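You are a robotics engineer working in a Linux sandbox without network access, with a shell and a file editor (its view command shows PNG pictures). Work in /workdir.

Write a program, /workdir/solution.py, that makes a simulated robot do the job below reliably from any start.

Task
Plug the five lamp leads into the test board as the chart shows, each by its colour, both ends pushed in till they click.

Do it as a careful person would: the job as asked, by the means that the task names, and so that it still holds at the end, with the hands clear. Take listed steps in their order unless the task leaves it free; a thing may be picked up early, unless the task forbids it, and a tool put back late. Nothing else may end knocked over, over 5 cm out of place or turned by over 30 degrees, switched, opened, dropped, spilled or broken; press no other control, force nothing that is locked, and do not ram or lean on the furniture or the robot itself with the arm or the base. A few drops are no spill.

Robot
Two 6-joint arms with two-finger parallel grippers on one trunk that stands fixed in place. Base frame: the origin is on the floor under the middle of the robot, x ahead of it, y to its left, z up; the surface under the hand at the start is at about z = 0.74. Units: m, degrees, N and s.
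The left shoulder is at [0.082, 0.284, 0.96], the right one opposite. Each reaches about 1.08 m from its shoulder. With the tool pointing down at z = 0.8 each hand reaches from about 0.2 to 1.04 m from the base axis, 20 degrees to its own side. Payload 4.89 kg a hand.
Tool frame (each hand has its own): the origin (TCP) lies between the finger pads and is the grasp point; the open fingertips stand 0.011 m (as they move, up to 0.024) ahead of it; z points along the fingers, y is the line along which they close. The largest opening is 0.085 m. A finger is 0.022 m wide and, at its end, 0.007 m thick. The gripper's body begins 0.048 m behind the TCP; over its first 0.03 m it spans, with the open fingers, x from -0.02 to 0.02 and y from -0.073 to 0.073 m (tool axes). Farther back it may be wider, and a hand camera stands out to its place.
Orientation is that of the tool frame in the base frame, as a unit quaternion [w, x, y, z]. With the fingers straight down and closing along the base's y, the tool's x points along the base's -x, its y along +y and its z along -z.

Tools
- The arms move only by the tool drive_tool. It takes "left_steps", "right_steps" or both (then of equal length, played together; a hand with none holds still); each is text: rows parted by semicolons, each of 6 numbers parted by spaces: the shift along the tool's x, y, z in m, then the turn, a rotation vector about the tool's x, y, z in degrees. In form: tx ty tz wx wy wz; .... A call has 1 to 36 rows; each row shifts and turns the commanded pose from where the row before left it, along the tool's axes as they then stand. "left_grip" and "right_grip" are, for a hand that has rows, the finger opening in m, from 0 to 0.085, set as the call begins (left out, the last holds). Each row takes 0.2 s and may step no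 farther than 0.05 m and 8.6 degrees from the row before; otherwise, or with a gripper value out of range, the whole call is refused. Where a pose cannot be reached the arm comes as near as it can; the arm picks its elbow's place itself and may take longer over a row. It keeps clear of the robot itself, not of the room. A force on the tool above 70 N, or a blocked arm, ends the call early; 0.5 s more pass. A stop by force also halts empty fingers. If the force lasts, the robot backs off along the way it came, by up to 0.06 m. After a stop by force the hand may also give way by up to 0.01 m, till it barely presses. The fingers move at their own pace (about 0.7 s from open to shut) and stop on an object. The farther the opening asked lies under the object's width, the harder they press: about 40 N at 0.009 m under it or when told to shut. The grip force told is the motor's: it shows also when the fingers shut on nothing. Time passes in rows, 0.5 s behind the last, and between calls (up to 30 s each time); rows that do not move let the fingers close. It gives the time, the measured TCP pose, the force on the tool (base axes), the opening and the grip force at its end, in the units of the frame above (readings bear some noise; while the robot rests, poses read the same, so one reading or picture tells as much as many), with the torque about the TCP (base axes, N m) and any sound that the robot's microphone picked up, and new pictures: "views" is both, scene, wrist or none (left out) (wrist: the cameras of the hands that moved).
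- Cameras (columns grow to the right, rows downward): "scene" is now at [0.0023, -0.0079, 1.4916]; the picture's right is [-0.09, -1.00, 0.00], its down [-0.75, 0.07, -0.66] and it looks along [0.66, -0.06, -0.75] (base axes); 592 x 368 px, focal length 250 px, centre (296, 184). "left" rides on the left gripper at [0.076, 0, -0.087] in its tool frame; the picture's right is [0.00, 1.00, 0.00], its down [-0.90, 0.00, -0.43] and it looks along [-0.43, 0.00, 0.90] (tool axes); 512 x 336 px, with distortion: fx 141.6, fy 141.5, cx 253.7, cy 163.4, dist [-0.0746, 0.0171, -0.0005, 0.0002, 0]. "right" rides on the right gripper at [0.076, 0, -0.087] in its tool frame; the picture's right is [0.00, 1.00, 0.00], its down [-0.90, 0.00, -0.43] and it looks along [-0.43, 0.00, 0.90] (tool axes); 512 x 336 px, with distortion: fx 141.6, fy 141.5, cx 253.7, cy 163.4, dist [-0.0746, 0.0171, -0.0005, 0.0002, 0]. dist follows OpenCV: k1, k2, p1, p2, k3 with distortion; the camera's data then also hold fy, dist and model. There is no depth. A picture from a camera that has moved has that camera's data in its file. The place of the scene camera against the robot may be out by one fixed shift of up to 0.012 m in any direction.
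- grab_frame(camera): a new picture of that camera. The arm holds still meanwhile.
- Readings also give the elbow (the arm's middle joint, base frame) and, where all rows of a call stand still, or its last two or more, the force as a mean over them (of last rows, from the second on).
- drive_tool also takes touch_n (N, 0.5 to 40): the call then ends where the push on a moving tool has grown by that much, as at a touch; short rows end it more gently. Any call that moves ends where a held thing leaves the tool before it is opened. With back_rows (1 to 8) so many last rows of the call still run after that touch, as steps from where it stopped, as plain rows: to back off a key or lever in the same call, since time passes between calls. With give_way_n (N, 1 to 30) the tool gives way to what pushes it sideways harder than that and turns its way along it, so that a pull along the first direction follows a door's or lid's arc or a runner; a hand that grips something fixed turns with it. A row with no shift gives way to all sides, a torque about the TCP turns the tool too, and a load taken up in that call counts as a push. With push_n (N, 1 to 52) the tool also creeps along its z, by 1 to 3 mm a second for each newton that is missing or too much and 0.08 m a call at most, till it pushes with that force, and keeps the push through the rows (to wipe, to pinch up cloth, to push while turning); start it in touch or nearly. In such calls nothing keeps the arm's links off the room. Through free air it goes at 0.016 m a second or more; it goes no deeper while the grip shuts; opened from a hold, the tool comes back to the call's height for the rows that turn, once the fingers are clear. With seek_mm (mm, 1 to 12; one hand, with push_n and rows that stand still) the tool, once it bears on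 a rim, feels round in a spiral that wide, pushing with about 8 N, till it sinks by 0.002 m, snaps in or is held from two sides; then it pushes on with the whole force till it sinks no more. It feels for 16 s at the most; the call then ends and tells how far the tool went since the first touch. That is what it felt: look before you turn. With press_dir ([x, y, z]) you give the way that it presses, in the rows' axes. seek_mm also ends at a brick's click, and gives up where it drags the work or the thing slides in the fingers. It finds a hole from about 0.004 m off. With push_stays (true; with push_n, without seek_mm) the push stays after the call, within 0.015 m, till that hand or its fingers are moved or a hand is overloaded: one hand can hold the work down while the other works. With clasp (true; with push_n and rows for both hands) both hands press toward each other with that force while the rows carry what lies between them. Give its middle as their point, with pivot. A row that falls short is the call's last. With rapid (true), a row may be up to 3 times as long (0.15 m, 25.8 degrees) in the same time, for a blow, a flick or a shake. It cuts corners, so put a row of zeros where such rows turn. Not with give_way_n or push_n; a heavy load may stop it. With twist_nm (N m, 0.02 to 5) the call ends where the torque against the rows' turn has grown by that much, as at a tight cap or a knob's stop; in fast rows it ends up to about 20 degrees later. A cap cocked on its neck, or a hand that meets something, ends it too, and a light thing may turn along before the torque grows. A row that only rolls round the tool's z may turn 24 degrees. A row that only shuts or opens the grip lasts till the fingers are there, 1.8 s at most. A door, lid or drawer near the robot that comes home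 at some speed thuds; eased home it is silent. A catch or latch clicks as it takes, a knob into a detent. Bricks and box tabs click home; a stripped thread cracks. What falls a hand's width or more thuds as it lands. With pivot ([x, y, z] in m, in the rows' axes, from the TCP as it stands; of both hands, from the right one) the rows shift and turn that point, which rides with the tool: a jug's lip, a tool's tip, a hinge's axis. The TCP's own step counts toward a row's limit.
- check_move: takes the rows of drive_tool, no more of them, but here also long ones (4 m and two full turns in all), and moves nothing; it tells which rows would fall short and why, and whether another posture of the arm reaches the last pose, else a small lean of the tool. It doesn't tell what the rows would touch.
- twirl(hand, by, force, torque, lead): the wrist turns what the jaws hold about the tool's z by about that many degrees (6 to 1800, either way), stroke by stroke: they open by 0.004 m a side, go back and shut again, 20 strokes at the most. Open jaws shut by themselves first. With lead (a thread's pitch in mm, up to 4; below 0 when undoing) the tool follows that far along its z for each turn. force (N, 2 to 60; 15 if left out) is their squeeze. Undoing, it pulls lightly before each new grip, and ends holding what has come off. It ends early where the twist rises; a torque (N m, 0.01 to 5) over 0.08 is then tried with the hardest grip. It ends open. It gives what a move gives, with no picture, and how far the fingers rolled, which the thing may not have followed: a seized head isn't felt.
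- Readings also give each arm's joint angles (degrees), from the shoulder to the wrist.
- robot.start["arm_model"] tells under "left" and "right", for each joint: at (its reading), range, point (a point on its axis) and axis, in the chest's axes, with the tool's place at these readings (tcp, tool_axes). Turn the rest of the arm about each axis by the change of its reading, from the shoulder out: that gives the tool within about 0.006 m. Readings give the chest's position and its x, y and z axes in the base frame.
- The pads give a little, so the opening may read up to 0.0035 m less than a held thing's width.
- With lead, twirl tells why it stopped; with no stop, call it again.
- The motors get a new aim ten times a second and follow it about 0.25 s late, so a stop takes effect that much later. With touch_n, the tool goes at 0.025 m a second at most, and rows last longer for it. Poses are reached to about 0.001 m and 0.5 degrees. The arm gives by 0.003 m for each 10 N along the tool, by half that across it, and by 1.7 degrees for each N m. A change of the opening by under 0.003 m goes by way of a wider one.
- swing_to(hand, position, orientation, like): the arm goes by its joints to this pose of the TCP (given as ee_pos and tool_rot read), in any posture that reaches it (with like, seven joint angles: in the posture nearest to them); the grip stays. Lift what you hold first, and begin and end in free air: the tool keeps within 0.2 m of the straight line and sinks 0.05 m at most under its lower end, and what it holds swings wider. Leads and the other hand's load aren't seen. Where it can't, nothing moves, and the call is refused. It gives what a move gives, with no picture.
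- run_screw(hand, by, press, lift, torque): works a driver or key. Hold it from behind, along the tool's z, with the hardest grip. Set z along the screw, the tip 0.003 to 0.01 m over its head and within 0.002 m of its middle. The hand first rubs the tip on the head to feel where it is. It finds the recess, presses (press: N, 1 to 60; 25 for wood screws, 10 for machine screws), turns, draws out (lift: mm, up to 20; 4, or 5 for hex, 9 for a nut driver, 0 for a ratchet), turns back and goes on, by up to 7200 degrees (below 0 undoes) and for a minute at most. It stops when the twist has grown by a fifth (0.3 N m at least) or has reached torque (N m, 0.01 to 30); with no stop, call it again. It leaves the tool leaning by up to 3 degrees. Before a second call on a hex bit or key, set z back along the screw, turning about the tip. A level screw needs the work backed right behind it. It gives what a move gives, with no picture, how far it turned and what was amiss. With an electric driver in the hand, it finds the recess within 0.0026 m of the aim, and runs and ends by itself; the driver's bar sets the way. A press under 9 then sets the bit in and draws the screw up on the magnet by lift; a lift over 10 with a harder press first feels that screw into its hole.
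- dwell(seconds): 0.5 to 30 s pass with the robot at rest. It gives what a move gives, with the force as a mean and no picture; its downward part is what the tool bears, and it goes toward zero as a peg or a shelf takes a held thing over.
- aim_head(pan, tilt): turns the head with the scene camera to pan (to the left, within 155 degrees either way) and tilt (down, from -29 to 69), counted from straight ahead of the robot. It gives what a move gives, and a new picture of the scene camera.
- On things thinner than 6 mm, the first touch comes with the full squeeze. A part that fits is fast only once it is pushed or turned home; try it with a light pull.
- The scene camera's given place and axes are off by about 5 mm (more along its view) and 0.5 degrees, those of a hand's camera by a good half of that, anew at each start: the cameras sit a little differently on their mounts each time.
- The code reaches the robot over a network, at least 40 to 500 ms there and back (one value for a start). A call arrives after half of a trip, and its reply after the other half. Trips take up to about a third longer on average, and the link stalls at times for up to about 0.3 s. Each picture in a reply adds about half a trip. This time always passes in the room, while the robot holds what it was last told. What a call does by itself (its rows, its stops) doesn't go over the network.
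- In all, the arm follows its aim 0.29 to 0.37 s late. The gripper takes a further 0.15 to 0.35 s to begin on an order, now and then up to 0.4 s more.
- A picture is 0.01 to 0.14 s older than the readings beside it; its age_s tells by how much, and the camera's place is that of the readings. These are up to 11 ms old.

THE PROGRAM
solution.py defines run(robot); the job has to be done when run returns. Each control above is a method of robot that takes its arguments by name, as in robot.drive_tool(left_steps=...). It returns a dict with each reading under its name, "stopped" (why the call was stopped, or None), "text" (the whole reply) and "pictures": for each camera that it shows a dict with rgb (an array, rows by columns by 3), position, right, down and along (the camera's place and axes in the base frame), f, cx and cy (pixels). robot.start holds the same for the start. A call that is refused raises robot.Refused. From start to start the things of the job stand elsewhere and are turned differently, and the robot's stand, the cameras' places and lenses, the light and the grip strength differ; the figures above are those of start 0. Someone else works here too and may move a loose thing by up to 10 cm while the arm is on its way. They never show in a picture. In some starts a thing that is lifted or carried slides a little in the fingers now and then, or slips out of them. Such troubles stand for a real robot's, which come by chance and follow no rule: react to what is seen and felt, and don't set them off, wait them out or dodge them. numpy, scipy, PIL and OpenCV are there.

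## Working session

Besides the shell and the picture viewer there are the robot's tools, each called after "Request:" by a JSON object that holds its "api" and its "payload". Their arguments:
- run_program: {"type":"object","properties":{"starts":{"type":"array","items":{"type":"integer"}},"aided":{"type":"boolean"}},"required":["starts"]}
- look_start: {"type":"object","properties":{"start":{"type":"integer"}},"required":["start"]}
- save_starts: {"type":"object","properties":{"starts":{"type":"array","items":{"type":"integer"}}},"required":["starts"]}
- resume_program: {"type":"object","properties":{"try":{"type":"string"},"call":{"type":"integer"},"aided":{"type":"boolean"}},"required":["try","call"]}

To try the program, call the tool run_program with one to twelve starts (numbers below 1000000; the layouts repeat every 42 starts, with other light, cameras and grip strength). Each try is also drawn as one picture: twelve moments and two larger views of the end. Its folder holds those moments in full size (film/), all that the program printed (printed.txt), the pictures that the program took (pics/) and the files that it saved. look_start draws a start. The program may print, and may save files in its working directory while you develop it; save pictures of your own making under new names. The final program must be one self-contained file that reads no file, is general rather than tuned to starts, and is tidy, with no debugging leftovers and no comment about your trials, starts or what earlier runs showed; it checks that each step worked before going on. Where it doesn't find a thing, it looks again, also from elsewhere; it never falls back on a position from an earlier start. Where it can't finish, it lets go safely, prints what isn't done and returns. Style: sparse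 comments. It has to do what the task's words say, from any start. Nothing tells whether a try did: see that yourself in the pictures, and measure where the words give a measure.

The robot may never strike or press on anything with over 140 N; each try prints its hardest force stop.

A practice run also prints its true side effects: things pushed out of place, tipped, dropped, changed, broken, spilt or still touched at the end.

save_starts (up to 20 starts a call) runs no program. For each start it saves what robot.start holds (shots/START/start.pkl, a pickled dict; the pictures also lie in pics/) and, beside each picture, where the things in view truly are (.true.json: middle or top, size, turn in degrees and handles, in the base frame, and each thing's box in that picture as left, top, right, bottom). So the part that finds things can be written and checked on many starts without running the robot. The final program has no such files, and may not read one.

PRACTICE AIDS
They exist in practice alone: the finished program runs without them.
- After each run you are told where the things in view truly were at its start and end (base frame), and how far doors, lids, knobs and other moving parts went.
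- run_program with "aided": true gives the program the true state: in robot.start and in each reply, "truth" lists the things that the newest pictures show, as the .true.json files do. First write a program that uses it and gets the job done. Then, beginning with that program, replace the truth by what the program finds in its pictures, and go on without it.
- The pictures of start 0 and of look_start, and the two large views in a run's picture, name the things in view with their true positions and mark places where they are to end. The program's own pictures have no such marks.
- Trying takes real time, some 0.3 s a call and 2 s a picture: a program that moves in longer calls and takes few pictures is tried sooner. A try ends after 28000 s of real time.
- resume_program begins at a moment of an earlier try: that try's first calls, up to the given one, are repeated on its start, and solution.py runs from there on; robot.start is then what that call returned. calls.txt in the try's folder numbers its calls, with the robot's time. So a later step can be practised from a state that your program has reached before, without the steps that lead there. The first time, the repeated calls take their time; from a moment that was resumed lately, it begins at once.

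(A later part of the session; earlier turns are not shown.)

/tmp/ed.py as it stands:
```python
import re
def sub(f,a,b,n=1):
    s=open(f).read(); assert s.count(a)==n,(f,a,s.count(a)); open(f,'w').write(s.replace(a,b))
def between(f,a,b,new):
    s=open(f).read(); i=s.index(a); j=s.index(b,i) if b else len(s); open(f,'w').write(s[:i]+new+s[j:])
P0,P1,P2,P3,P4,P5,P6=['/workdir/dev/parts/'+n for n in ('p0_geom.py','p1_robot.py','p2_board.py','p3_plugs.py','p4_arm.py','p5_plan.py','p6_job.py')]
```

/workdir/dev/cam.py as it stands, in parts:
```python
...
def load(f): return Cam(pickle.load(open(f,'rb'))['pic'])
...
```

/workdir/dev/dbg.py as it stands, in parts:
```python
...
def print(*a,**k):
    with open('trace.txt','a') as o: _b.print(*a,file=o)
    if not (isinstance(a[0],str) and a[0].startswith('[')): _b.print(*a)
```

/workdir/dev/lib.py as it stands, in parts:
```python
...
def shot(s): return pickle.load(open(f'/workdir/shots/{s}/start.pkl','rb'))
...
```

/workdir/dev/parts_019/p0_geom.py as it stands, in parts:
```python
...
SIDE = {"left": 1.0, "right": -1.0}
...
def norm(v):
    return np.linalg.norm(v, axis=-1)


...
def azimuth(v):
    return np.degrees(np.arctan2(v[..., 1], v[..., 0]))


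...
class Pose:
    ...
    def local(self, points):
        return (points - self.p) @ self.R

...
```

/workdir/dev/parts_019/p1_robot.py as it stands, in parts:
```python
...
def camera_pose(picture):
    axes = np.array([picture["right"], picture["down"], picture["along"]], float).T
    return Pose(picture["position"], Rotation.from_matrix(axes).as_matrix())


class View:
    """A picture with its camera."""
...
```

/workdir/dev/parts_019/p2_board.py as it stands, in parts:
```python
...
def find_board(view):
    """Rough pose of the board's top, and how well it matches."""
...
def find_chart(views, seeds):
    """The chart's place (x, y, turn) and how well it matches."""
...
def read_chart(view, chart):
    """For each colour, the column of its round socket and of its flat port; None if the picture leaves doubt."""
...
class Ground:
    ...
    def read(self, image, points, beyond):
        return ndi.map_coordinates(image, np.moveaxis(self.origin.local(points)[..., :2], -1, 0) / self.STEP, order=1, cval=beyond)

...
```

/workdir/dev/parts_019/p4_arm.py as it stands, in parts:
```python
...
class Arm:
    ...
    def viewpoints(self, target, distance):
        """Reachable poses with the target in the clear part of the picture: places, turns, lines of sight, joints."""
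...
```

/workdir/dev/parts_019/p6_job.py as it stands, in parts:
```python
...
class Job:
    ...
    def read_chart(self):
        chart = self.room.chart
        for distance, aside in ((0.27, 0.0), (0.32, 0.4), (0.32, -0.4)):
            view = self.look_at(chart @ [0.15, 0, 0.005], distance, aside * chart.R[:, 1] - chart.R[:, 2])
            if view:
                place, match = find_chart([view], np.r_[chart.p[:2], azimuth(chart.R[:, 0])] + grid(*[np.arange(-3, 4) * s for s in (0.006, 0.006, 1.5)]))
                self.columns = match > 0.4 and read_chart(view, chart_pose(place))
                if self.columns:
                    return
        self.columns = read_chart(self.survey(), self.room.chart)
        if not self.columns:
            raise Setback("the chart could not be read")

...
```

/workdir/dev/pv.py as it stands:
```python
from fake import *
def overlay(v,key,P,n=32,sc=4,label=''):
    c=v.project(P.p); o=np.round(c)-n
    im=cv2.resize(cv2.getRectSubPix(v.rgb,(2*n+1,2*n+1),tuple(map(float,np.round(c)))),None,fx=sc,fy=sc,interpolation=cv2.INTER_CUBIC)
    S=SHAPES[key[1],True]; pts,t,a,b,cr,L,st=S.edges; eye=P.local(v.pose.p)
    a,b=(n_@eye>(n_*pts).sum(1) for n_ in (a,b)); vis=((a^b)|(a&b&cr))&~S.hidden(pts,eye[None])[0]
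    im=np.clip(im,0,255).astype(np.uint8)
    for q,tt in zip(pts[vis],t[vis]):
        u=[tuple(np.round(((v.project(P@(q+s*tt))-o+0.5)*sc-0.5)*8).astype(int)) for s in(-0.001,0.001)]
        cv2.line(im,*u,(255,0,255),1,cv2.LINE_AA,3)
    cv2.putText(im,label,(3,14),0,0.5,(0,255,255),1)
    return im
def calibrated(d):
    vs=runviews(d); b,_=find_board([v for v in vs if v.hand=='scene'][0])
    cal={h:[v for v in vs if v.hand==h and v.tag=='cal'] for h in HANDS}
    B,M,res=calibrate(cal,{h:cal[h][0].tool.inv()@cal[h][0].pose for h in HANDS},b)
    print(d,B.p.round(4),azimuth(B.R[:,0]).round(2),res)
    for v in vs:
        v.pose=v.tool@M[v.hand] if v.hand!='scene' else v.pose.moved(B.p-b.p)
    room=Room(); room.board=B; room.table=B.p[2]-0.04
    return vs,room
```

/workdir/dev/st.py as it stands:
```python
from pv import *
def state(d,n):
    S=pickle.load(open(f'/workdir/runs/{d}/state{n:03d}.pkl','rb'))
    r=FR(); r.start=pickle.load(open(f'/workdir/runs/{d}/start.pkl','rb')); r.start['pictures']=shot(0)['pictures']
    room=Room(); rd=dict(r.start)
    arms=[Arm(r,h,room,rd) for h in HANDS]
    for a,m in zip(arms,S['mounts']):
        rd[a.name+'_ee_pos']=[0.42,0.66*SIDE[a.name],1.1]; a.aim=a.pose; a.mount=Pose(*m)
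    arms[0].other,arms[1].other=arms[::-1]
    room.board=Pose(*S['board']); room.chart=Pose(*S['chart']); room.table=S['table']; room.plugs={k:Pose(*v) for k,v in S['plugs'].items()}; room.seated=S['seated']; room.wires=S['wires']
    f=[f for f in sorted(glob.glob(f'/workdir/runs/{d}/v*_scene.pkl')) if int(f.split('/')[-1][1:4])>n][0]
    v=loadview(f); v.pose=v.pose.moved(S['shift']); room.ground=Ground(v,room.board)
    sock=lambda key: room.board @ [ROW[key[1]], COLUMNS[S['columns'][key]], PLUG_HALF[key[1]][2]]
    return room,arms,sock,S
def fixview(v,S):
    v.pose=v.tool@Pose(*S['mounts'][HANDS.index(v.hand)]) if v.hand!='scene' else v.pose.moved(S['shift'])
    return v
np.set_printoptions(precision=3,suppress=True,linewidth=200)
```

```bash
cd /workdir/dev; grep -c "chart grab" ../runs/01[59]_*/log.txt | tr '\n' ' '; cat > t38.py <<'E'
from st import *
for s in range(42):
    r=FR(); r.start=shot(s)
    J=Job(r); room=J.room
    for a in J.arms: J.readings[a.name+'_ee_pos']=[0.42,0.66*SIDE[a.name],1.1]; a.aim=a.pose
    v=View(r.start['pictures']['scene'],camera_pose(r.start['pictures']['scene'])); rough,m=find_board(v); room.board=rough
    try: J.find_chart(v)
    except Setback: print(s,'no chart'); continue
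    chart=room.chart; o=[]
    for out,dist in ((0.005,0.27),(0.08,0.195),(0.08,0.25)):
        tg=chart@[0.15,0,out]
        for a in J.arms:
            p,R,sight,j=a.viewpoints(tg,dist); o.append('%d/%.0f'%(len(p),np.degrees(np.arccos((sight@-chart.R[:,2]).max(initial=0)))))
    print(s,rough.p[:2],rough.local(chart.p)[:2],'%.0f'%azimuth(chart.R[:,0]),o,read_chart(v,chart) is not None)
E
python t38.py
```

```text
../runs/015_start1/log.txt:1 ../runs/015_start12/log.txt:1 ../runs/015_start14/log.txt:1 ../runs/015_start19/log.txt:1 ../runs/015_start2/log.txt:1 ../runs/015_start29/log.txt:1 ../runs/015_start39/log.txt:1 ../runs/015_start40/log.txt:1 ../runs/015_start41/log.txt:1 ../runs/015_start5/log.txt:1 ../runs/015_start6/log.txt:1 ../runs/015_start9/log.txt:1 ../runs/019_start10/log.txt:1 ../runs/019_start11/log.txt:1 ../runs/019_start12/log.txt:1 ../runs/019_start13/log.txt:1 ../runs/019_start15/log.txt:0 ../runs/019_start18/log.txt:1 ../runs/019_start2/log.txt:1 ../runs/019_start29/log.txt:1 ../runs/019_start41/log.txt:1 ../runs/019_start5/log.txt:1 ../runs/019_start6/log.txt:1 ../runs/019_start7/log.txt:1 0 [ 0.638 -0.024] [0.201 0.104] -4 ['98/3', '48/3', '140/3', '83/3', '126/3', '80/3'] True
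1 [ 0.782 -0.076] [0.187 0.047] 1 ['28/2', '36/2', '40/2', '53/2', '44/2', '52/2'] False
2 [ 0.73  -0.032] [0.19 0.09] -2 ['51/2', '38/2', '88/2', '49/2', '83/2', '52/2'] True
3 [0.638 0.02 ] [0.225 0.141] -2 ['1/2', '1/2', '145/2', '45/2', '125/2', '46/2'] False
4 [ 0.626 -0.08 ] [0.209 0.043] 5 ['63/5', '86/5', '97/5', '126/5', '94/5', '112/5'] True
5 [0.786 0.04 ] [ 0.188 -0.115] 1 ['17/2', '40/2', '27/2', '56/2', '35/2', '54/2'] True
6 [ 0.67  -0.032] [0.214 0.027] -8 ['48/7', '49/7', '86/7', '89/7', '81/7', '85/7'] True
7 [0.734 0.02 ] [ 0.168 -0.012] 7 ['48/6', '50/6', '77/6', '72/6', '77/6', '69/6'] False
8 [0.742 0.068] [0.19  0.057] 4 ['57/4', '17/4', '91/4', '31/4', '90/4', '38/4'] False
9 [ 0.71  -0.128] [ 0.216 -0.002] 7 ['18/6', '52/6', '33/6', '95/6', '39/6', '93/6'] True
10 [ 0.574 -0.084] [0.155 0.011] -2 ['94/2', '119/2', '137/2', '189/2', '129/2', '171/2'] True
11 [ 0.722 -0.116] [0.201 0.086] 3 ['41/3', '51/3', '57/3', '73/3', '55/3', '70/3'] False
12 no chart
13 [0.622 0.02 ] [0.196 0.055] 11 ['91/9', '55/9', '145/9', '96/9', '135/9', '89/9'] False
14 [0.578 0.024] [0.21  0.054] 1 ['107/2', '75/2', '164/2', '105/2', '150/2', '100/2'] True
15 [ 0.722 -0.084] [0.224 0.012] 3 ['3/3', '3/3', '39/3', '71/3', '41/3', '66/3'] False
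16 [ 0.686 -0.092] [ 0.218 -0.044] 4 ['20/4', '44/4', '37/4', '109/4', '41/4', '104/4'] True
17 [0.638 0.004] [0.213 0.026] -2 ['69/2', '49/2', '111/2', '94/2', '103/2', '85/2'] False
18 [0.678 0.024] [0.164 0.142] 6 ['98/6', '38/6', '158/6', '49/6', '145/6', '46/6'] False
19 [0.666 0.028] [0.205 0.088] 8 ['83/7', '41/7', '128/7', '52/7', '114/7', '53/7'] True
20 [0.674 0.016] [0.216 0.105] -3 ['56/3', '30/3', '116/3', '45/3', '106/3', '48/3'] False
21 [0.674 0.028] [0.222 0.007] 2 ['11/3', '9/3', '94/3', '66/3', '88/3', '62/3'] True
22 [ 0.582 -0.08 ] [ 0.215 -0.017] -5 ['51/5', '83/5', '97/5', '159/5', '93/5', '150/5'] True
23 [0.634 0.02 ] [0.211 0.115] -4 ['98/4', '40/4', '154/4', '55/4', '138/4', '52/4'] False
24 [0.674 0.084] [0.198 0.019] 4 ['83/3', '40/3', '123/3', '56/3', '109/3', '55/3'] False
25 [ 0.622 -0.132] [0.203 0.108] 1 ['75/2', '85/2', '108/2', '127/2', '105/2', '115/2'] True
26 [ 0.634 -0.092] [ 0.19 -0.05] -1 ['43/2', '106/2', '66/2', '160/2', '63/2', '149/2'] True
27 [0.57  0.024] [0.215 0.082] -5 ['85/5', '55/5', '176/5', '96/5', '159/5', '93/5'] False
28 [ 0.682 -0.084] [0.22  0.001] 3 ['20/3', '26/3', '50/3', '99/3', '54/3', '96/3'] False
29 [ 0.582 -0.076] [ 0.203 -0.034] -6 ['66/5', '108/5', '99/5', '169/5', '94/5', '156/5'] True
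30 no chart
31 [0.67  0.016] [0.182 0.159] -8 ['107/8', '33/8', '159/8', '45/8', '143/8', '46/8'] False
32 [0.626 0.02 ] [0.211 0.142] -1 ['102/2', '39/2', '160/2', '53/2', '148/2', '49/2'] False
33 [0.79  0.012] [0.228 0.031] -3 ['0/90', '0/90', '35/3', '18/3', '39/3', '22/3'] True
34 [ 0.614 -0.088] [ 0.202 -0.095] 4 ['41/4', '114/4', '53/4', '175/4', '50/4', '159/4'] True
35 [0.678 0.028] [0.19  0.023] 0 ['76/2', '51/2', '111/2', '73/2', '101/2', '75/2'] False
36 [ 0.722 -0.068] [ 0.199 -0.058] -5 ['18/4', '57/4', '34/4', '97/4', '40/4', '93/4'] True
37 [0.762 0.016] [0.148 0.007] 1 ['51/2', '44/2', '80/2', '64/2', '78/2', '60/2'] False
38 [ 0.742 -0.028] [ 0.211 -0.091] 0 ['17/2', '51/2', '26/2', '76/2', '33/2', '74/2'] True
39 [ 0.574 -0.032] [ 0.216 -0.023] -0 ['51/2', '63/2', '115/2', '152/2', '108/2', '144/2'] True
40 [0.57  0.084] [0.2   0.091] 5 ['130/4', '46/4', '194/4', '80/4', '179/4', '79/4'] False
41 [0.674 0.028] [ 0.222 -0.025] -12 ['22/10', '22/10', '81/10', '74/10', '78/10', '75/10'] True
```

```bash
cd /workdir/dev; cat > /tmp/e3.py <<'E'
exec(open('/tmp/ed.py').read())
sub(P6,"((0.27, 0.0), (0.32, 0.4), (0.32, -0.4)):","((0.195, 0.0), (0.24, 0.3), (0.24, -0.3), (0.16, 0.0)):")
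sub(P6,"chart @ [0.15, 0, 0.005]","chart @ [0.15, 0, 0.08]")
E
python /tmp/e3.py; cd ../runs; for s in 6 12; do echo == $s; grep -v "hover\|gap\|inspect" 019_start$s/trace.txt | cut -c1-165 | sed 's/ it sank and bears again.*//; s/: the force on.*//' ; done
```

```text
== 6
[41 164 395 68] on top blue {'red': np.float64(0.0)} 0.955 1.0
[41 164 396 69] PLAN blue flat at [-0.102 -0.251 -0.032] [-179.    2. -360.] err [ 0.7  0.3 -1.3] right roll 0 slant 35 cam 1 c0 lean -180 trail -100.0 SEAT
[54 200 446 69] in hand ('blue', 'flat') 1.5 0.612
[57 209 459 69] push snap [ 0.6184 -0.1505  0.8085] [-0.9, 0.0, 0.8] :
[57 209 459 69] depth [-1.453  -0.082   0.0029]
[65 228 500 83] PLAN blue holder at [-0.003 -0.296 -0.03 ] [-122.   -0.    0.] err [-0.2 -0.5 -0.8] right roll 0 slant 35 cam 1 c0 lean -45 trail None SEAT
[76 273 558 84] in hand ('blue', 'holder') -1.0 0.578
[79 282 571 84] push snap [ 0.7511 -0.1007  0.8075] [0.4, -0.2, 1.3] :
[79 282 571 84] depth [ 0.532  -0.4628 -1.1344]
[89 317 609 94] on top black {'green': np.float64(0.0)} 1.0 1.0
[89 317 609 94] PLAN black flat at [-0.06   0.325 -0.032] [175.   1.  -0.] err [ 0.5  0.2 -0.8] left roll 0 slant 35 cam 1 c6 lean -180 trail -110.0 SEAT
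[104 361 674 94] in hand ('black', 'flat') 1.5 0.581
[107 369 689 94] push snap [ 0.6154 -0.0907  0.8083] [0.6, 0.2, 1.0] 
[107 369 689 94] depth [-1.2036 -0.269  -0.1971]
[115 391 734 107] PLAN black holder at [-0.061 -0.244 -0.028] [-133.   15. -360.] err [ 1.2 -0.1 -0.6] right roll 0 slant 40 cam 1 c0 lean -45 trail None SEAT
[126 438 793 108] in hand ('black', 'holder') 1.0 0.643
[129 448 807 108] push snap [ 0.7514 -0.1618  0.8076] [-0.8, 0.6, 1.8] :
[129 448 807 108] depth [-0.1974 -0.7898 -0.5045]
[139 478 837 115] on top green {'yellow': np.float64(0.0)} 0.955 1.0
[139 478 837 115] PLAN green flat at [-0.124  0.367 -0.033] [ 160.    1. -360.] err [-0.1 -0.1 -0.4] left roll 0 slant 35 cam 1 c0 lean -180 trail 100.0 SEAT
[152 513 888 115] in hand ('green', 'flat') -0.5 0.603
[155 522 902 115] push snap [0.6179 0.0296 0.8065] [0.8, -0.4, 0.6] 
[155 522 902 115] depth [-1.2047  0.0196 -1.9971]
[163 543 934 128] PLAN green holder at [-0.039  0.241 -0.029] [134.   8.   0.] err [-0.4  0.3 -1.1] left roll 0 slant 40 cam 1 c0 lean 60 trail None SEAT
[174 587 995 128] in hand ('green', 'holder') 0.0 0.537
[177 596 1008 128] push snap [ 0.7483 -0.0163  0.8076] [-0.5, 0.2, 1.2] 
[177 596 1008 128] depth [ 0.5672 -0.0582 -0.5045]
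[187 632 1044 134] on top yellow {} 0.642 1.0
[187 632 1045 135] PLAN yellow flat at [-0.147  0.159 -0.033] [178.   0.  -0.] err [ 0.1  0.3 -1.2] left roll 0 slant 55 cam 1 c0 lean -180 trail 90.0 SEAT
[200 691 1131 135] in hand ('yellow', 'flat') -0.5 0.663
[203 704 1151 135] push snap [0.6152 0.0904 0.8038] [0.9, 0.2, 2.2] 
[203 704 1151 135] depth [-0.4274  0.8335 -1.4691]
[211 725 1172 139] PLAN yellow holder at [-0.007  0.325 -0.027] [122.   7.   0.] err [-1.   0.1 -1. ] left roll 0 slant 35 cam 1 c0 lean 45 trail None SEAT
[222 760 1218 139] in hand ('yellow', 'holder') -0.5 0.543
[225 775 1238 139] push None [0.7535 0.0452 0.812 ] [0.2, -0.5, 1.6] 
[225 775 1238 139] depth [3.517  4.7123 3.3656]
[226 775 1239 139] in hand ('yellow', 'holder') 0.0 0.455
[227 778 1244 139] rock 12.0 43.384 0.013 0.008
[228 785 1253 139] push snap [0.7485 0.0397 0.8103] [0.2, -0.2, 1.2] 
[238 814 1282 143] on top red {} 0.955 1.0
[238 814 1282 143] PLAN red flat at [-0.156 -0.176 -0.033] [154.   1.  -0.] err [-0.2 -0.6 -0.5] right roll 0 slant 45 cam 1 c10 lean -180 trail 110.0 SEAT
[253 858 1351 144] in hand ('red', 'flat') -0.5 0.64
[256 881 1393 144] push None [ 0.6087 -0.0392  0.8138] [2.9, -0.5, 6.9] None
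[256 881 1393 144] depth [-5.6627 -8.7602  6.5394]
[257 881 1394 144] in hand ('red', 'flat') -1.0 0.574
[259 884 1399 144] in hand ('red', 'flat') -1.0 0.57
[262 906 1444 144] push None [ 0.6081 -0.0286  0.8116] [0.1, -1.9, 6.4] None
[262 906 1444 144] depth [-6.2627  1.8398  4.3394]
[263 906 1446 144] in hand ('red', 'flat') -0.5 0.573
[264 909 1451 144] rock 12.0 50.121 0.014 0.011
[265 926 1486 144] push None [ 0.6157 -0.0289  0.8174] [0.2, 1.5, 6.8] None
[266 928 1490 144] rock 8 54.464 0.017 0.014
[267 945 1522 144] push None [ 0.6216 -0.0298  0.8205] [0.3, 1.9, 6.0] None
[268 948 1527 144] rock -15 46.651 0.014 0.009
[269 966 1553 144] push None [ 0.6113 -0.0314  0.8144] [-0.1, 2.9, 8.4] None
Setback: the red flat plug did not click in.
[289 1026 1630 149] on top red {} 0.962 1.0
[289 1026 1630 149] PLAN red flat at [-0.136 -0.283 -0.027] [137.  24.  -2.] err [-1.3 -0.5 -1.2] right roll 0 slant 35 cam 1 c0 lean -180 trail -110.0 SEAT
[302 1060 1670 150] in hand ('red', 'flat') 2.0 0.649
[305 1073 1691 150] push snap [ 0.6185 -0.0296  0.8088] [0.0, -0.8, 2.3] :
[305 1073 1691 150] depth [-0.8542  0.819   0.3029]
[313 1097 1715 153] PLAN red holder at [-0.092 -0.19  -0.022] [-136.   33.   -0.] err [ 0.7 -0.2 -0.2] right roll -15 slant 35 cam -1 c7 lean 120 trail None SEAT
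[324 1138 1791 153] in hand ('red', 'holder') 0.0 0.378
[327 1147 1807 153] push snap [0.7326 0.1029 0.8088] [0.6, -0.3, 2.1] :
[327 1147 1807 153] depth [0.5668 0.1574 0.1656]
All five leads are plugged in.
real 1864 cpu 157
== 12
[43 189 400 68] on top blue {} 0.688 1.0
[43 189 401 68] PLAN blue flat at [-0.143 -0.148 -0.033] [164.   0.  -0.] err [ 0.4 -0.4 -1. ] right roll 0 slant 75 cam 1 c0 lean -20 trail 339.998 MOVE [-0.13 -0.2
[66 261 505 85] on top blue {'red': np.float64(0.0)} 0.958 1.0
[66 261 506 86] PLAN blue flat at [-0.144 -0.239 -0.031] [ 158.   12. -360.] err [ 0.8 -0.5 -1.7] right roll 0 slant 35 cam 1 c0 lean 180 trail -90.0 SEAT
[79 296 555 86] in hand ('blue', 'flat') 0.0 0.62
[82 304 566 86] push snap [ 0.7196 -0.1     0.8075] [-1.2, -0.6, 0.3] :
[82 304 566 86] depth [ 0.2359  0.3189 -0.6816]
[90 328 599 99] PLAN blue holder at [-0.041 -0.324 -0.024] [-119.   16.   -0.] err [ 0.1 -0.5 -0.2] right roll 0 slant 35 cam 1 c0 lean -75 trail None SEAT
Setback: the blue holder plug is not where it was.
[98 358 654 115] PLAN blue holder at [-0.042 -0.33  -0.028] [-124.    5.   -0.] err [ 0.7 -0.2 -0.4] right roll 0 slant 40 cam 1 c0 lean -75 trail None SEAT
Setback: the blue holder plug is held askew.
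While laying the lead down, the right arm was stopped: stopped in row 1 (right hand): the held thing left the tool; the commanded pose is now the measured one.
[116 423 722 127] on top green {'yellow': np.float64(0.0), 'black': np.float64(0.0)} 0.955 1.0
[116 423 723 127] PLAN green flat at [-0.126  0.271 -0.033] [ 179.    0. -360.] err [ 0.3 -0.  -0.4] left roll 0 slant 35 cam 1 c0 lean 180 trail 110.0 SEAT
[129 458 773 127] in hand ('green', 'flat') 0.0 0.645
[132 467 785 127] push snap [0.7202 0.0797 0.8074] [-1.2, 0.4, 1.2] 
[132 467 785 127] depth [ 0.8307  0.0189 -0.7816]
[144 495 846 142] PLAN green holder at [-0.023  0.24  -0.027] [132.   9.  -0.] err [-0.6 -0.2 -1. ] left roll 0 slant 40 cam 1 c0 lean 75 trail None SEAT
[155 541 910 143] in hand ('green', 'holder') 1.0 0.547
[158 551 927 143] push snap [0.8449 0.0367 0.8084] [0.8, -0.3, 2.3] 
[158 551 927 143] depth [0.8951 1.8053 0.611 ]
[168 595 993 160] on top yellow {'black': np.float64(0.0)} 0.958 1.0
[168 595 994 160] PLAN yellow flat at [-0.091  0.188 -0.033] [-179.    1. -360.] err [ 0.2  0.3 -0.5] left roll 0 slant 75 cam 1 c14 lean -0 trail 359.998 MOVE [-0.0
[191 659 1069 168] on top yellow {'black': np.float64(0.0)} 0.958 1.0
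[191 659 1070 168] PLAN yellow flat at [-0.1    0.361 -0.03 ] [-178.   15.   -0.] err [ 0.7 -0.2 -0.4] left roll 0 slant 35 cam 1 c0 lean 180 trail 110.0 SEAT
[204 694 1118 169] in hand ('yellow', 'flat') 0.0 0.677
[207 704 1132 169] push snap [0.72   0.1405 0.807 ] [-1.2, 0.0, 1.2] 
[207 704 1132 169] depth [ 0.629   0.8189 -1.1816]
[215 728 1157 174] PLAN yellow holder at [-0.084  0.308 -0.028] [142.  13.   0.] err [0.4 0.2 0.4] left roll 0 slant 35 cam 1 c0 lean 75 trail None SEAT
[226 766 1206 174] in hand ('yellow', 'holder') -0.5 0.453
[229 775 1218 174] push snap [0.8441 0.0952 0.8078] [-0.5, -1.1, 0.8] 
[229 775 1218 174] depth [ 0.3777  1.3664 -0.5188]
[239 807 1250 182] on top red {'blue': np.float64(0.0)} 0.955 1.0
[239 807 1250 182] PLAN red flat at [-0.187 -0.322 -0.033] [175.   2.  -0.] err [ 0.2  0.1 -0.8] right roll 0 slant 45 cam 1 c0 lean 180 trail -110.0 SEAT
[252 844 1303 183] in hand ('red', 'flat') 1.0 0.617
[255 855 1320 183] push snap [0.7172 0.0192 0.8067] [-0.2, 1.5, 1.8] :
[255 855 1320 183] depth [-0.176  -0.4811 -0.2451]
[263 881 1352 197] PLAN red holder at [-0.076 -0.195 -0.022] [-117.   35. -360.] err [ 0.3  0.2 -0.5] right roll 0 slant 50 cam -1 c7 lean 150 trail None SEAT
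[274 934 1431 197] in hand ('red', 'holder') 0.0 0.478
[277 942 1450 197] push snap [0.8233 0.1484 0.8061] [1.5, 0.5, 0.9] :
[277 942 1450 197] depth [-1.5663  0.0246 -0.0482]
[287 974 1486 202] on top black {} 1.0 1.0
[287 974 1486 202] PLAN black flat at [-0.046  0.308 -0.033] [173.   0.  -0.] err [ 0.2  0.3 -1.1] left roll 0 slant 45 cam 1 c0 lean 180 trail -110.0 SEAT
[302 1019 1540 202] in hand ('black', 'flat') 0.0 0.629
[305 1028 1552 202] push snap [ 0.7167 -0.0398  0.8059] [0.5, -0.6, 1.2] 
[305 1028 1552 202] depth [-0.6743  0.5189 -1.0451]
[313 1054 1573 206] PLAN black holder at [-0.051 -0.241 -0.026] [-137.   22.   -0.] err [ 1.  -0.6 -1.1] right roll 0 slant 40 cam 1 c0 lean -75 trail None SEAT
[324 1088 1613 207] in hand ('black', 'holder') 0.5 0.647
[327 1098 1624 207] push snap [ 0.8442 -0.1155  0.8075] [-0.3, 1.1, 3.8] :
[327 1098 1624 207] depth [ 0.1995  0.0398 -0.289 ]
[335 1120 1642 210] PLAN blue holder at [-0.006 -0.322 -0.028] [-120.    8.   -0.] err [-0.3 -0.1 -0.1] right roll 0 slant 45 cam 1 c0 lean -75 trail None SEAT
[346 1160 1708 210] in hand ('blue', 'holder') -0.5 0.647
[349 1169 1728 210] push snap [ 0.8442 -0.0575  0.8068] [0.9, 0.9, 2.4] :
[349 1169 1728 210] depth [-0.0392 -1.076  -0.2636]
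The green holder plug does not look home.
[368 1242 1795 217] PLAN green holder at [ 0.06  -0.     0.012] [-105.   90. -180.] err [ 0.3 -0.  -0.4] left roll 0 slant 35 cam 1 c2 lean 60 trail None SEAT
[373 1275 1883 217] push None [0.8471 0.0324 0.8111] [-2.7, -2.0, 10.2] None
All five leads are plugged in.
real 1945 cpu 221
```

```bash
cd /workdir/dev; cat > tr.py <<'E'
import sys,glob,pickle,numpy as np
# tr.py run name-part n0 n1 : truth of a thing in each picture
d,name,a,b=sys.argv[1:5]
for f in sorted(glob.glob(f'/workdir/runs/{d}/v*.pkl')):
    n=int(f.split('/')[-1][1:4])
    if int(a)<=n<=int(b):
        r=pickle.load(open(f,'rb'))
        print(n,r['cam'],r['tag'],[(t['name'].split()[-2],t['centre'],t.get('yaw'),t.get('tilt')) for t in r['truth'] or [] if t['name'].startswith(name) and 'plug' in t['name']])
E
python tr.py 019_start6 red 236 275; python tr.py 019_start12 blue 83 112; sed -n 90,108p ../runs/019_start12/log.txt | cut -c1-210; grep -h "hover\|gap" ../runs/019_start12/trace.txt | sed -n 5,8p; grep inspect ../runs/019_start12/trace.txt | grep "green', 'holder"; python tr.py 019_start12 green 350 400
```

```text
236 right locate_red_flat [('holder', [0.79, -0.333, 0.75], -110.0, 90), ('flat', [0.52, -0.205, 0.747], -115.0, 90)]
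238 right yellow_holder [('holder', [0.79, -0.333, 0.75], -110.0, 90), ('flat', [0.52, -0.205, 0.747], -115.0, 90)]
240 right red_flat [('holder', [0.79, -0.333, 0.75], -110.0, 90), ('flat', [0.52, -0.205, 0.747], -115.0, 90)]
253 right red_flat [('holder', [0.57, 0.178, 0.754], 44.0, 63), ('flat', [0.64, -0.03, 0.829], -94.0, 2)]
257 right red_flat [('holder', [0.568, 0.183, 0.752], 44.0, 69), ('flat', [0.634, -0.039, 0.797], -89.0, 10)]
259 right red_flat [('holder', [0.572, 0.179, 0.753], 46.0, 66), ('flat', [0.638, -0.031, 0.826], -89.0, 9)]
263 right red_flat [('holder', [0.567, 0.189, 0.751], 45.0, 75), ('flat', [0.634, -0.03, 0.796], -94.0, 20)]
86 scene scene [('holder', [0.737, -0.309, 0.754], 162.0, 72), ('flat', [0.737, -0.1, 0.787], -90.0, 4)]
88 right locate_blue_holder [('holder', [0.737, -0.309, 0.754], 162.0, 72), ('flat', [0.737, -0.1, 0.787], -90.0, 4)]
90 right locate_blue_holder [('holder', [0.737, -0.309, 0.754], 162.0, 72), ('flat', [0.737, -0.1, 0.787], -90.0, 4)]
92 right blue_holder [('holder', [0.735, -0.315, 0.752], 149.0, 83), ('flat', [0.737, -0.1, 0.787], -90.0, 3)]
94 scene scene [('holder', [0.735, -0.315, 0.752], 149.0, 83), ('flat', [0.737, -0.1, 0.787], -90.0, 3)]
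96 right locate_blue_holder [('holder', [0.735, -0.315, 0.752], 149.0, 83), ('flat', [0.737, -0.1, 0.787], -90.0, 3)]
98 right locate_blue_holder [('holder', [0.735, -0.315, 0.752], 149.0, 83), ('flat', [0.737, -0.1, 0.787], -90.0, 3)]
100 right blue_holder [('holder', [0.735, -0.315, 0.752], 149.0, 83), ('flat', [0.737, -0.1, 0.787], -90.0, 3)]
110 scene scene [('holder', [0.771, -0.307, 0.75], 159.0, 81), ('flat', [0.737, -0.1, 0.787], -90.0, 3)]
112 left locate_green_flat [('holder', [0.771, -0.307, 0.75], 159.0, 81), ('flat', [0.737, -0.1, 0.787], -90.0, 3)]
90 locate_blue_holder grab_frame {'camera': 'right'}
91 blue_holder drive_tool {'right_grip': 0.035} right rows 11 t 343.7 [0.747, -0.2929, 0.819] F [-0.2, 0.6, 0.8] gap 0.0353/0.1 J [9.3, 54.0, 0.0, 59.7, 87.3, 119.5, -44.9]  
92 blue_holder grab_frame {'camera': 'right'}
93 scene drive_tool {'right_grip': 0.085} right rows 17 t 348.9 [0.4212, -0.661, 1.099] F [-0.2, 1.1, -0.3] gap 0.0851/0.1 J [-51.6, -10.3, 0.0, 105.7, 95.2, 90.1, -51.6]  
94 scene grab_frame {'camera': 'scene'}
95 locate_blue_holder drive_tool {'right_grip': 0.085} right rows 17 t 354.3 [0.7921, -0.3331, 0.7852] F [0.0, 0.1, 0.5] gap 0.0851/0.0 J [-7.4, 60.3, 0.0, 48.9, 80.9, 79.0, 19.8]  
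96 locate_blue_holder grab_frame {'camera': 'right'}
97 locate_blue_holder drive_tool {'right_grip': 0.085} right rows 8 t 358.1 [0.7608, -0.3229, 0.8032] F [0.4, 0.1, 0.4] gap 0.0851/0.0 J [-0.5, 39.2, 0.0, 95.1, 147.2, 97.3, 28.7]  
98 locate_blue_holder grab_frame {'camera': 'right'}
99 blue_holder drive_tool {'right_grip': 0.035} right rows 15 t 376.9 [0.7473, -0.2983, 0.8127] F [-0.5, 0.2, -0.3] gap 0.0348/0.1 J [9.3, 59.3, 0.0, 51.2, 76.0, 121.0, -37.4]  
100 blue_holder grab_frame {'camera': 'right'}
101 blue_holder drive_tool {'touch_n': 10} right rows 4 t 380.3 [0.7482, -0.2994, 0.783] F [-0.1, 0.0, -1.0] gap 0.0348/0.0 J [9.2, 61.3, 0.0, 51.8, 78.7, 121.1, -37.4]  
102 blue_holder drive_tool {'touch_n': 10} right rows 5 t 382.3 [0.7454, -0.2975, 0.7689] F [-0.6, 1.3, -0.2] gap 0.0348/0.0 J [9.4, 61.9, 0.0, 52.8, 80.2, 121.0, -37.3]  
103 blue_holder drive_tool {'right_grip': 0.0} right rows 5 t 384.7 [0.7454, -0.2975, 0.769] F [0.6, -0.9, -0.2] gap 0.0204/37.6 J [9.4, 61.9, 0.0, 52.8, 80.2, 121.0, -37.3]  
104 blue_holder drive_tool {} right rows 5 t 386.7 [0.7479, -0.2983, 0.8119] F [-0.3, 0.0, 0.3] gap 0.015/1.9 J [9.3, 59.4, 0.0, 51.0, 76.0, 121.0, -37.4]  
105 blue_holder drive_tool {'touch_n': 6} right rows 13 t 387.8 [0.7479, -0.2983, 0.8116] F [0.2, -0.2, 0.2] gap 0.0/30.7 J [9.3, 59.4, 0.0, 51.0, 76.0, 121.0, -37.4] stopped in row 1 (right hand): the held thi
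106 blue_holder drive_tool {'touch_n': 5} right rows 6 t 390.6 [0.7464, -0.2981, 0.7712] F [-0.1, -0.3, 0.4] gap 0.0/30.8 J [9.3, 61.8, 0.0, 52.6, 80.0, 121.0, -37.3]  
107 blue_holder drive_tool {'right_grip': 0.02} right rows 4 t 392.9 [0.7464, -0.2981, 0.7712] F [0.0, 0.3, -0.8] gap 0.0202/0.0 J [9.3, 61.8, 0.0, 52.6, 80.0, 121.0, -37.3]  
108 blue_holder drive_tool {} right rows 5 t 394.9 [0.7647, -0.2737, 0.8097] F [-1.2, -0.6, 0.2] gap 0.0202/0.0 J [10.7, 63.8, 0.0, 42.3, 71.1, 120.2, -36.0]  
[92 344 611 100] hover ('blue', 'holder') 0.556 [ 0.0008 -0.0022  0.006 ]
[100 377 667 116] hover ('blue', 'holder') 0.67 [-0.0001 -0.0001  0.0002]
[103 385 673 116] gap 0.02 0.019
[118 428 729 127] hover ('green', 'flat') 0.566 [-0.0001 -0.      0.0005]
[360 1216 1772 213] inspect ('green', 'holder') [0.4613 0.5076 0.515 ] 2.617
[362 1223 1779 215] inspect ('green', 'holder') [0.4613 0.5076 0.515 ] 2.617
[364 1226 1782 215] inspect ('green', 'holder') [0.4613 0.5076 0.515 ] 2.617
[384 1322 1932 220] inspect ('green', 'holder') [0.3263 0.3264 0.4214] -1.978
354 left inspect [('holder', [0.84, 0.02, 0.786], -60.0, 2), ('flat', [0.736, 0.08, 0.788], -90.0, 2)]
357 left inspect [('holder', [0.84, 0.02, 0.786], -60.0, 2), ('flat', [0.736, 0.08, 0.788], -90.0, 2)]
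360 right inspect [('holder', [0.84, 0.02, 0.786], -60.0, 2), ('flat', [0.736, 0.08, 0.788], -90.0, 2)]
362 right inspect [('holder', [0.84, 0.02, 0.786], -60.0, 2), ('flat', [0.736, 0.08, 0.788], -90.0, 2)]
364 right inspect [('holder', [0.84, 0.02, 0.786], -60.0, 2), ('flat', [0.736, 0.08, 0.788], -90.0, 2)]
368 left inspect [('holder', [0.84, 0.02, 0.786], -60.0, 2), ('flat', [0.736, 0.08, 0.788], -90.0, 2)]
378 left inspect [('holder', [0.84, 0.02, 0.786], -60.0, 2), ('flat', [0.736, 0.079, 0.788], -90.0, 2)]
381 left inspect [('holder', [0.84, 0.02, 0.786], -60.0, 2), ('flat', [0.736, 0.079, 0.788], -90.0, 2)]
384 right inspect [('holder', [0.84, 0.02, 0.786], -60.0, 2), ('flat', [0.736, 0.079, 0.788], -90.0, 2)]
387 left inspect [('holder', [0.84, 0.02, 0.786], -60.0, 2), ('flat', [0.736, 0.079, 0.788], -90.0, 2)]
```

```bash
cd /workdir/dev; for k in holder flat; do echo $k; grep -h "inspect" ../runs/019_*/trace.txt | grep "'$k'" | awk '{print $NF}' | sort -n | tr '\n' ' '; echo; done; grep -h "snag\|rock\|push None" ../runs/019_*/trace.txt | cut -c1-90 | wc -l; for d in ../runs/019_*; do echo $(basename $d) snags $(grep -c snag $d/trace.txt) rocks $(grep -c rock $d/trace.txt) nopush $(grep -c "push None" $d/trace.txt) moves $(grep -c MOVE $d/trace.txt) pops $(grep -c " pop" $d/log.txt); done; python - <<'E'
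import pickle,numpy as np
rows=pickle.load(open('ih2.pk','rb'))
for kind in ('flat','holder'):
    Q=[q for q in rows if q[0]==kind and q[1]==1]
    T=np.array([q[2:4] for q in Q])*1e3
    print(kind,len(Q),'true mean',T.mean(0),'sd',T.std(0),'max',np.abs(T).max(0))
    for w in (0.003,0.01,0.02,0.04):
        Es=np.array([q[4][np.argmax(q[5]-w*np.linalg.norm(q[4]/0.0025,axis=1))] for q in Q])*1e3
        print('   w',w,'err mean',(Es-T).mean(0),'sd',(Es-T).std(0),'max',np.abs(Es-T).max(0))
E
```

```text
holder
-2.13 -2.121 -2.102 -2.076 -2.012 -1.978 -1.933 -1.845 -1.777 -1.656 -1.512 -1.496 -1.439 -1.396 -1.393 -1.365 -1.363 -1.299 -1.265 -1.166 -1.103 -1.096 -1.086 -0.983 -0.723 -0.703 -0.675 -0.635 -0.601 -0.592 -0.576 -0.448 -0.299 -0.247 -0.209 0.083 0.233 0.243 0.321 0.564 0.591 0.599 0.612 0.617 0.734 0.746 0.781 0.797 0.858 0.924 1.053 1.062 1.157 1.171 1.37 1.441 1.442 1.66 2.032 2.617 2.617 2.617 2.945 2.945 
flat
-4.885 -3.423 -3.113 -2.663 -2.5 -2.154 -2.064 -2.049 -1.984 -1.847 -1.765 -1.685 -1.585 -1.52 -1.517 -1.504 -1.5 -1.5 -1.491 -1.458 -1.452 -1.441 -1.425 -1.408 -1.39 -1.387 -1.342 -1.301 -1.262 -1.22 -1.158 -1.158 -1.141 -1.126 -1.107 -1.074 -1.068 -1.029 -1.024 -1.0 -0.921 -0.897 -0.835 -0.78 -0.78 -0.767 -0.735 -0.719 -0.687 -0.631 -0.594 -0.531 -0.513 -0.489 -0.472 -0.41 -0.379 -0.366 -0.357 -0.352 -0.29 0.092 0.134 0.148 0.242 0.988 1.099 1.458 1.496 2.5 5.0 
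24
019_start10 snags 0 rocks 0 nopush 0 moves 0 pops 0
019_start11 snags 0 rocks 0 nopush 0 moves 0 pops 0
019_start12 snags 0 rocks 0 nopush 1 moves 2 pops 0
019_start13 snags 0 rocks 1 nopush 1 moves 0 pops 0
019_start15 snags 0 rocks 0 nopush 0 moves 0 pops 0
019_start18 snags 0 rocks 1 nopush 1 moves 0 pops 0
019_start2 snags 0 rocks 1 nopush 1 moves 0 pops 0
019_start29 snags 0 rocks 0 nopush 0 moves 2 pops 0
019_start41 snags 0 rocks 2 nopush 3 moves 0 pops 0
019_start5 snags 0 rocks 1 nopush 1 moves 0 pops 0
019_start6 snags 0 rocks 4 nopush 6 moves 0 pops 0
019_start7 snags 0 rocks 0 nopush 0 moves 0 pops 0
flat 61 true mean [0.03374332 0.41304767] sd [1.29693853 1.20605434] max [5.77923877 6.45819427]
   w 0.003 err mean [-4.84521873 -1.88026079] sd [2.40326392 1.25724714] max [9.22947707 4.83932121]
   w 0.01 err mean [-2.7550548  -1.40485095] sd [2.36372707 0.98590576] max [8.17146215 3.98059929]
   w 0.02 err mean [-0.92718595 -0.97862144] sd [1.64455351 0.66804945] max [5.77923877 2.48080747]
   w 0.04 err mean [-0.21407119 -0.8474739 ] sd [1.37066032 0.57510267] max [5.77923877 1.88091746]
holder 66 true mean [-0.08183465  0.37224882] sd [1.01806304 1.19659827] max [2.92789603 4.40912   ]
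   w 0.003 err mean [-2.04695323 -0.78133973] sd [2.47755597 1.11021547] max [8.88304685 3.37524505]
   w 0.01 err mean [-1.15301384 -0.45558215] sd [1.97514057 0.91685836] max [8.43741441 3.25026209]
   w 0.02 err mean [-0.53180172 -0.2510367 ] sd [1.16916525 0.67564621] max [3.40148765 2.395392  ]
   w 0.04 err mean [-0.1605896  -0.12224882] sd [1.04414052 0.64252678] max [2.92789603 2.395392  ]
```

```bash
cd /workdir/runs; for s in 41 13 18 2 5; do echo == $s; grep -B2 -A7 "push None" 019_start$s/trace.txt | grep -v "hover\|gap\|inspect" | cut -c1-125 | sed 's/ it sank and bears again.*//; s/: the force on.*//' ; done; grep -A4 -B3 Setback 019_start41/trace.txt | cut -c1-160;  grep "on top\|PLAN" 019_start29/trace.txt | cut -c1-150 | sed 's/np.float64//g' | head -14
```

```text
== 41
[301 1008 1602 221] in hand ('red', 'holder') -0.5 0.487
[304 1016 1619 221] push None [0.7488 0.1273 0.8089] [-0.5, 1.3, 1.1] :
[304 1016 1619 221] depth [1.2168 0.9627 0.5626]
[305 1016 1620 221] in hand ('red', 'holder') 0.0 0.449
[306 1018 1623 221] rock -0.509 24.332 0.005 0.003
[307 1036 1660 221] push None [0.749  0.1269 0.8086] [-1.1, 0.3, 5.9] None
[308 1038 1665 221] rock 8 25.111 0.008 0.003
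[309 1055 1698 221] push None [0.7469 0.1308 0.8095] [-1.4, -2.9, 8.1] None
== 13
[128 462 798 99] in hand ('black', 'holder') -1.0 0.68
[131 475 818 99] push None [ 0.7044 -0.1139  0.8083] [0.3, 0.5, 0.1] :
[131 475 818 99] depth [ 1.4598 -2.6417  0.7352]
[132 475 820 99] in hand ('black', 'holder') 2.0 0.597
[133 478 823 99] rock 6.629 36.393 0.009 0.005
[134 482 829 99] push snap [ 0.7019 -0.1113  0.8075] [-1.5, 0.0, 0.9] :
[144 512 872 105] on top green {'yellow': np.float64(0.0)} 0.958 1.0
[144 512 873 105] PLAN green flat at [-0.167  0.379 -0.033] [-176.    1.   -0.] err [-0.3 -0.2 -0.8] left roll 0 slant 35 cam
== 18
[133 472 823 128] in hand ('yellow', 'holder') -0.5 0.547
[136 486 844 128] push None [0.7533 0.0947 0.8114] [-3.0, 0.4, 2.5] 
[136 486 844 128] depth [2.4487 3.4052 3.3296]
[137 486 846 128] in hand ('yellow', 'holder') 0.5 0.536
[138 489 849 128] rock 9.493 41.691 0.012 0.008
[139 496 860 128] push snap [0.7495 0.0905 0.8092] [0.0, -0.8, 0.4] 
[149 535 930 143] on top red {'blue': np.float64(0.0)} 0.962 1.0
[149 535 931 144] PLAN red flat at [-0.045 -0.309 -0.032] [-168.    3.   -0.] err [ 0.7  0.1 -0.7] right roll 0 slant 35 cam 
== 2
[187 613 1127 167] in hand ('black', 'holder') 1.0 0.66
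[190 625 1148 167] push None [ 0.7968 -0.1622  0.8121] [-0.9, -0.4, 1.5] :
[190 625 1148 167] depth [-0.2285  0.8512  3.5441]
[191 625 1149 167] in hand ('black', 'holder') 5.0 0.543
[192 627 1150 167] rock -1.952 36.054 0.009 0.005
[193 642 1176 167] push snap [ 0.7975 -0.1635  0.8085] [0.1, 1.0, 1.4] :
[203 668 1201 172] on top yellow {} 0.958 1.0
[203 668 1201 172] PLAN yellow flat at [-0.155  0.235 -0.033] [173.   1.  -0.] err [ 0.1 -0.6 -1.2] left roll 0 slant 40 cam 
== 5
[196 655 1134 169] in hand ('black', 'holder') 1.0 0.652
[199 676 1174 169] push None [ 0.8441 -0.219   0.8103] [-8.9, -3.7, 11.3] None
[199 676 1174 169] depth [ 0.1103 -1.3695  5.0774]
[200 676 1175 169] in hand ('black', 'holder') 1.0 0.628
[201 678 1178 169] rock 3.1 19.254 0.012 0.007
[202 690 1196 169] push snap [ 0.8408 -0.2172  0.8079] [1.4, 0.7, 0.4] :
[212 717 1222 174] on top yellow {} 0.958 1.0
[212 717 1222 174] PLAN yellow flat at [-0.043  0.237 -0.033] [-161.   -0.   -0.] err [ 0.2 -0.3 -0.9] left roll 0 slant 45 c
[42 168 391 70] PLAN blue flat at [-0.161 -0.205 -0.033] [ 164.    1. -360.] err [-0.3 -0.3 -0.4] right roll 0 slant 50 cam 1 c0 lean -180 trail -100.0 SEAT
[44 172 396 70] hover ('blue', 'flat') 0.649 [-0.0003 -0.0001 -0.0001]
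[47 179 401 70] gap 0.022 0.022
Setback: the right arm was stopped: stopped in row 5 (right hand): the held thing left the tool; the commanded pose is now the measured one.
[58 216 461 85] on top blue {'red': np.float64(0.0)} 0.955 1.0
[58 216 461 85] PLAN blue flat at [-0.164 -0.207 -0.033] [ 166.    0. -360.] err [-0.2 -0.5 -0.8] right roll 0 slant 55 cam 1 c0 lean -180 trail -100.0 SEAT
[60 220 466 85] hover ('blue', 'flat') 0.65 [ 0.     -0.0001 -0.0006]
[63 227 472 85] gap 0.022 0.022
[42 155 386 68] on top blue {'red': (4.0)} 0.934 1.0
[50 179 428 78] on top green {'yellow': (0.0), 'black': (5.0)} 0.84 1.0
[58 210 469 96] on top red {'blue': (0.0)} 0.958 1.0
[58 210 470 97] PLAN red flat at [-0.081 -0.314 -0.032] [175.   2.  -0.] err [ 0.5 -0.2 -0.7] right roll 0 slant 75 cam 1 c6 lean -20 trail 340.035 MO
[81 272 574 111] on top blue {'red': (0.0)} 0.955 1.0
[81 272 574 111] PLAN blue flat at [-0.168 -0.337 -0.033] [-163.    2. -360.] err [-0.5  0.  -0.4] right roll 0 slant 35 cam 1 c0 lean -180 trail -90.
[105 330 668 124] PLAN blue holder at [ 0.012 -0.295 -0.029] [-120.    5.   -0.] err [-0.6 -0.8 -0.5] right roll 0 slant 35 cam 1 c0 lean -45 trail No
[129 414 775 135] on top black {'yellow': (0.0), 'green': (6.0)} 0.979 1.0
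[137 437 803 145] on top green {'yellow': (0.0), 'black': (8.0)} 0.913 1.0
[137 437 803 145] PLAN green flat at [-0.089  0.287 -0.033] [-171.    0. -360.] err [-0.2  0.5 -0.4] left roll 0 slant 35 cam 1 c0 lean -180 trail 100
[161 503 905 156] PLAN green holder at [-0.088  0.275 -0.022] [116.  23.  -0.] err [-0.   0.8 -0.5] left roll 0 slant 35 cam 1 c0 lean 30 trail None S
[185 587 1019 166] on top black {'yellow': (0.0)} 1.0 1.0
[185 587 1020 166] PLAN black flat at [-0.18   0.289 -0.033] [ 171.    1. -360.] err [-0.6  0.3 -0.7] left roll 0 slant 35 cam 1 c0 lean -180 trail -1
[211 656 1118 175] PLAN black holder at [-0.066 -0.243 -0.028] [-136.   15. -360.] err [ 0.8  0.2 -0.5] right roll 0 slant 35 cam 1 c0 lean -60 trail 
```

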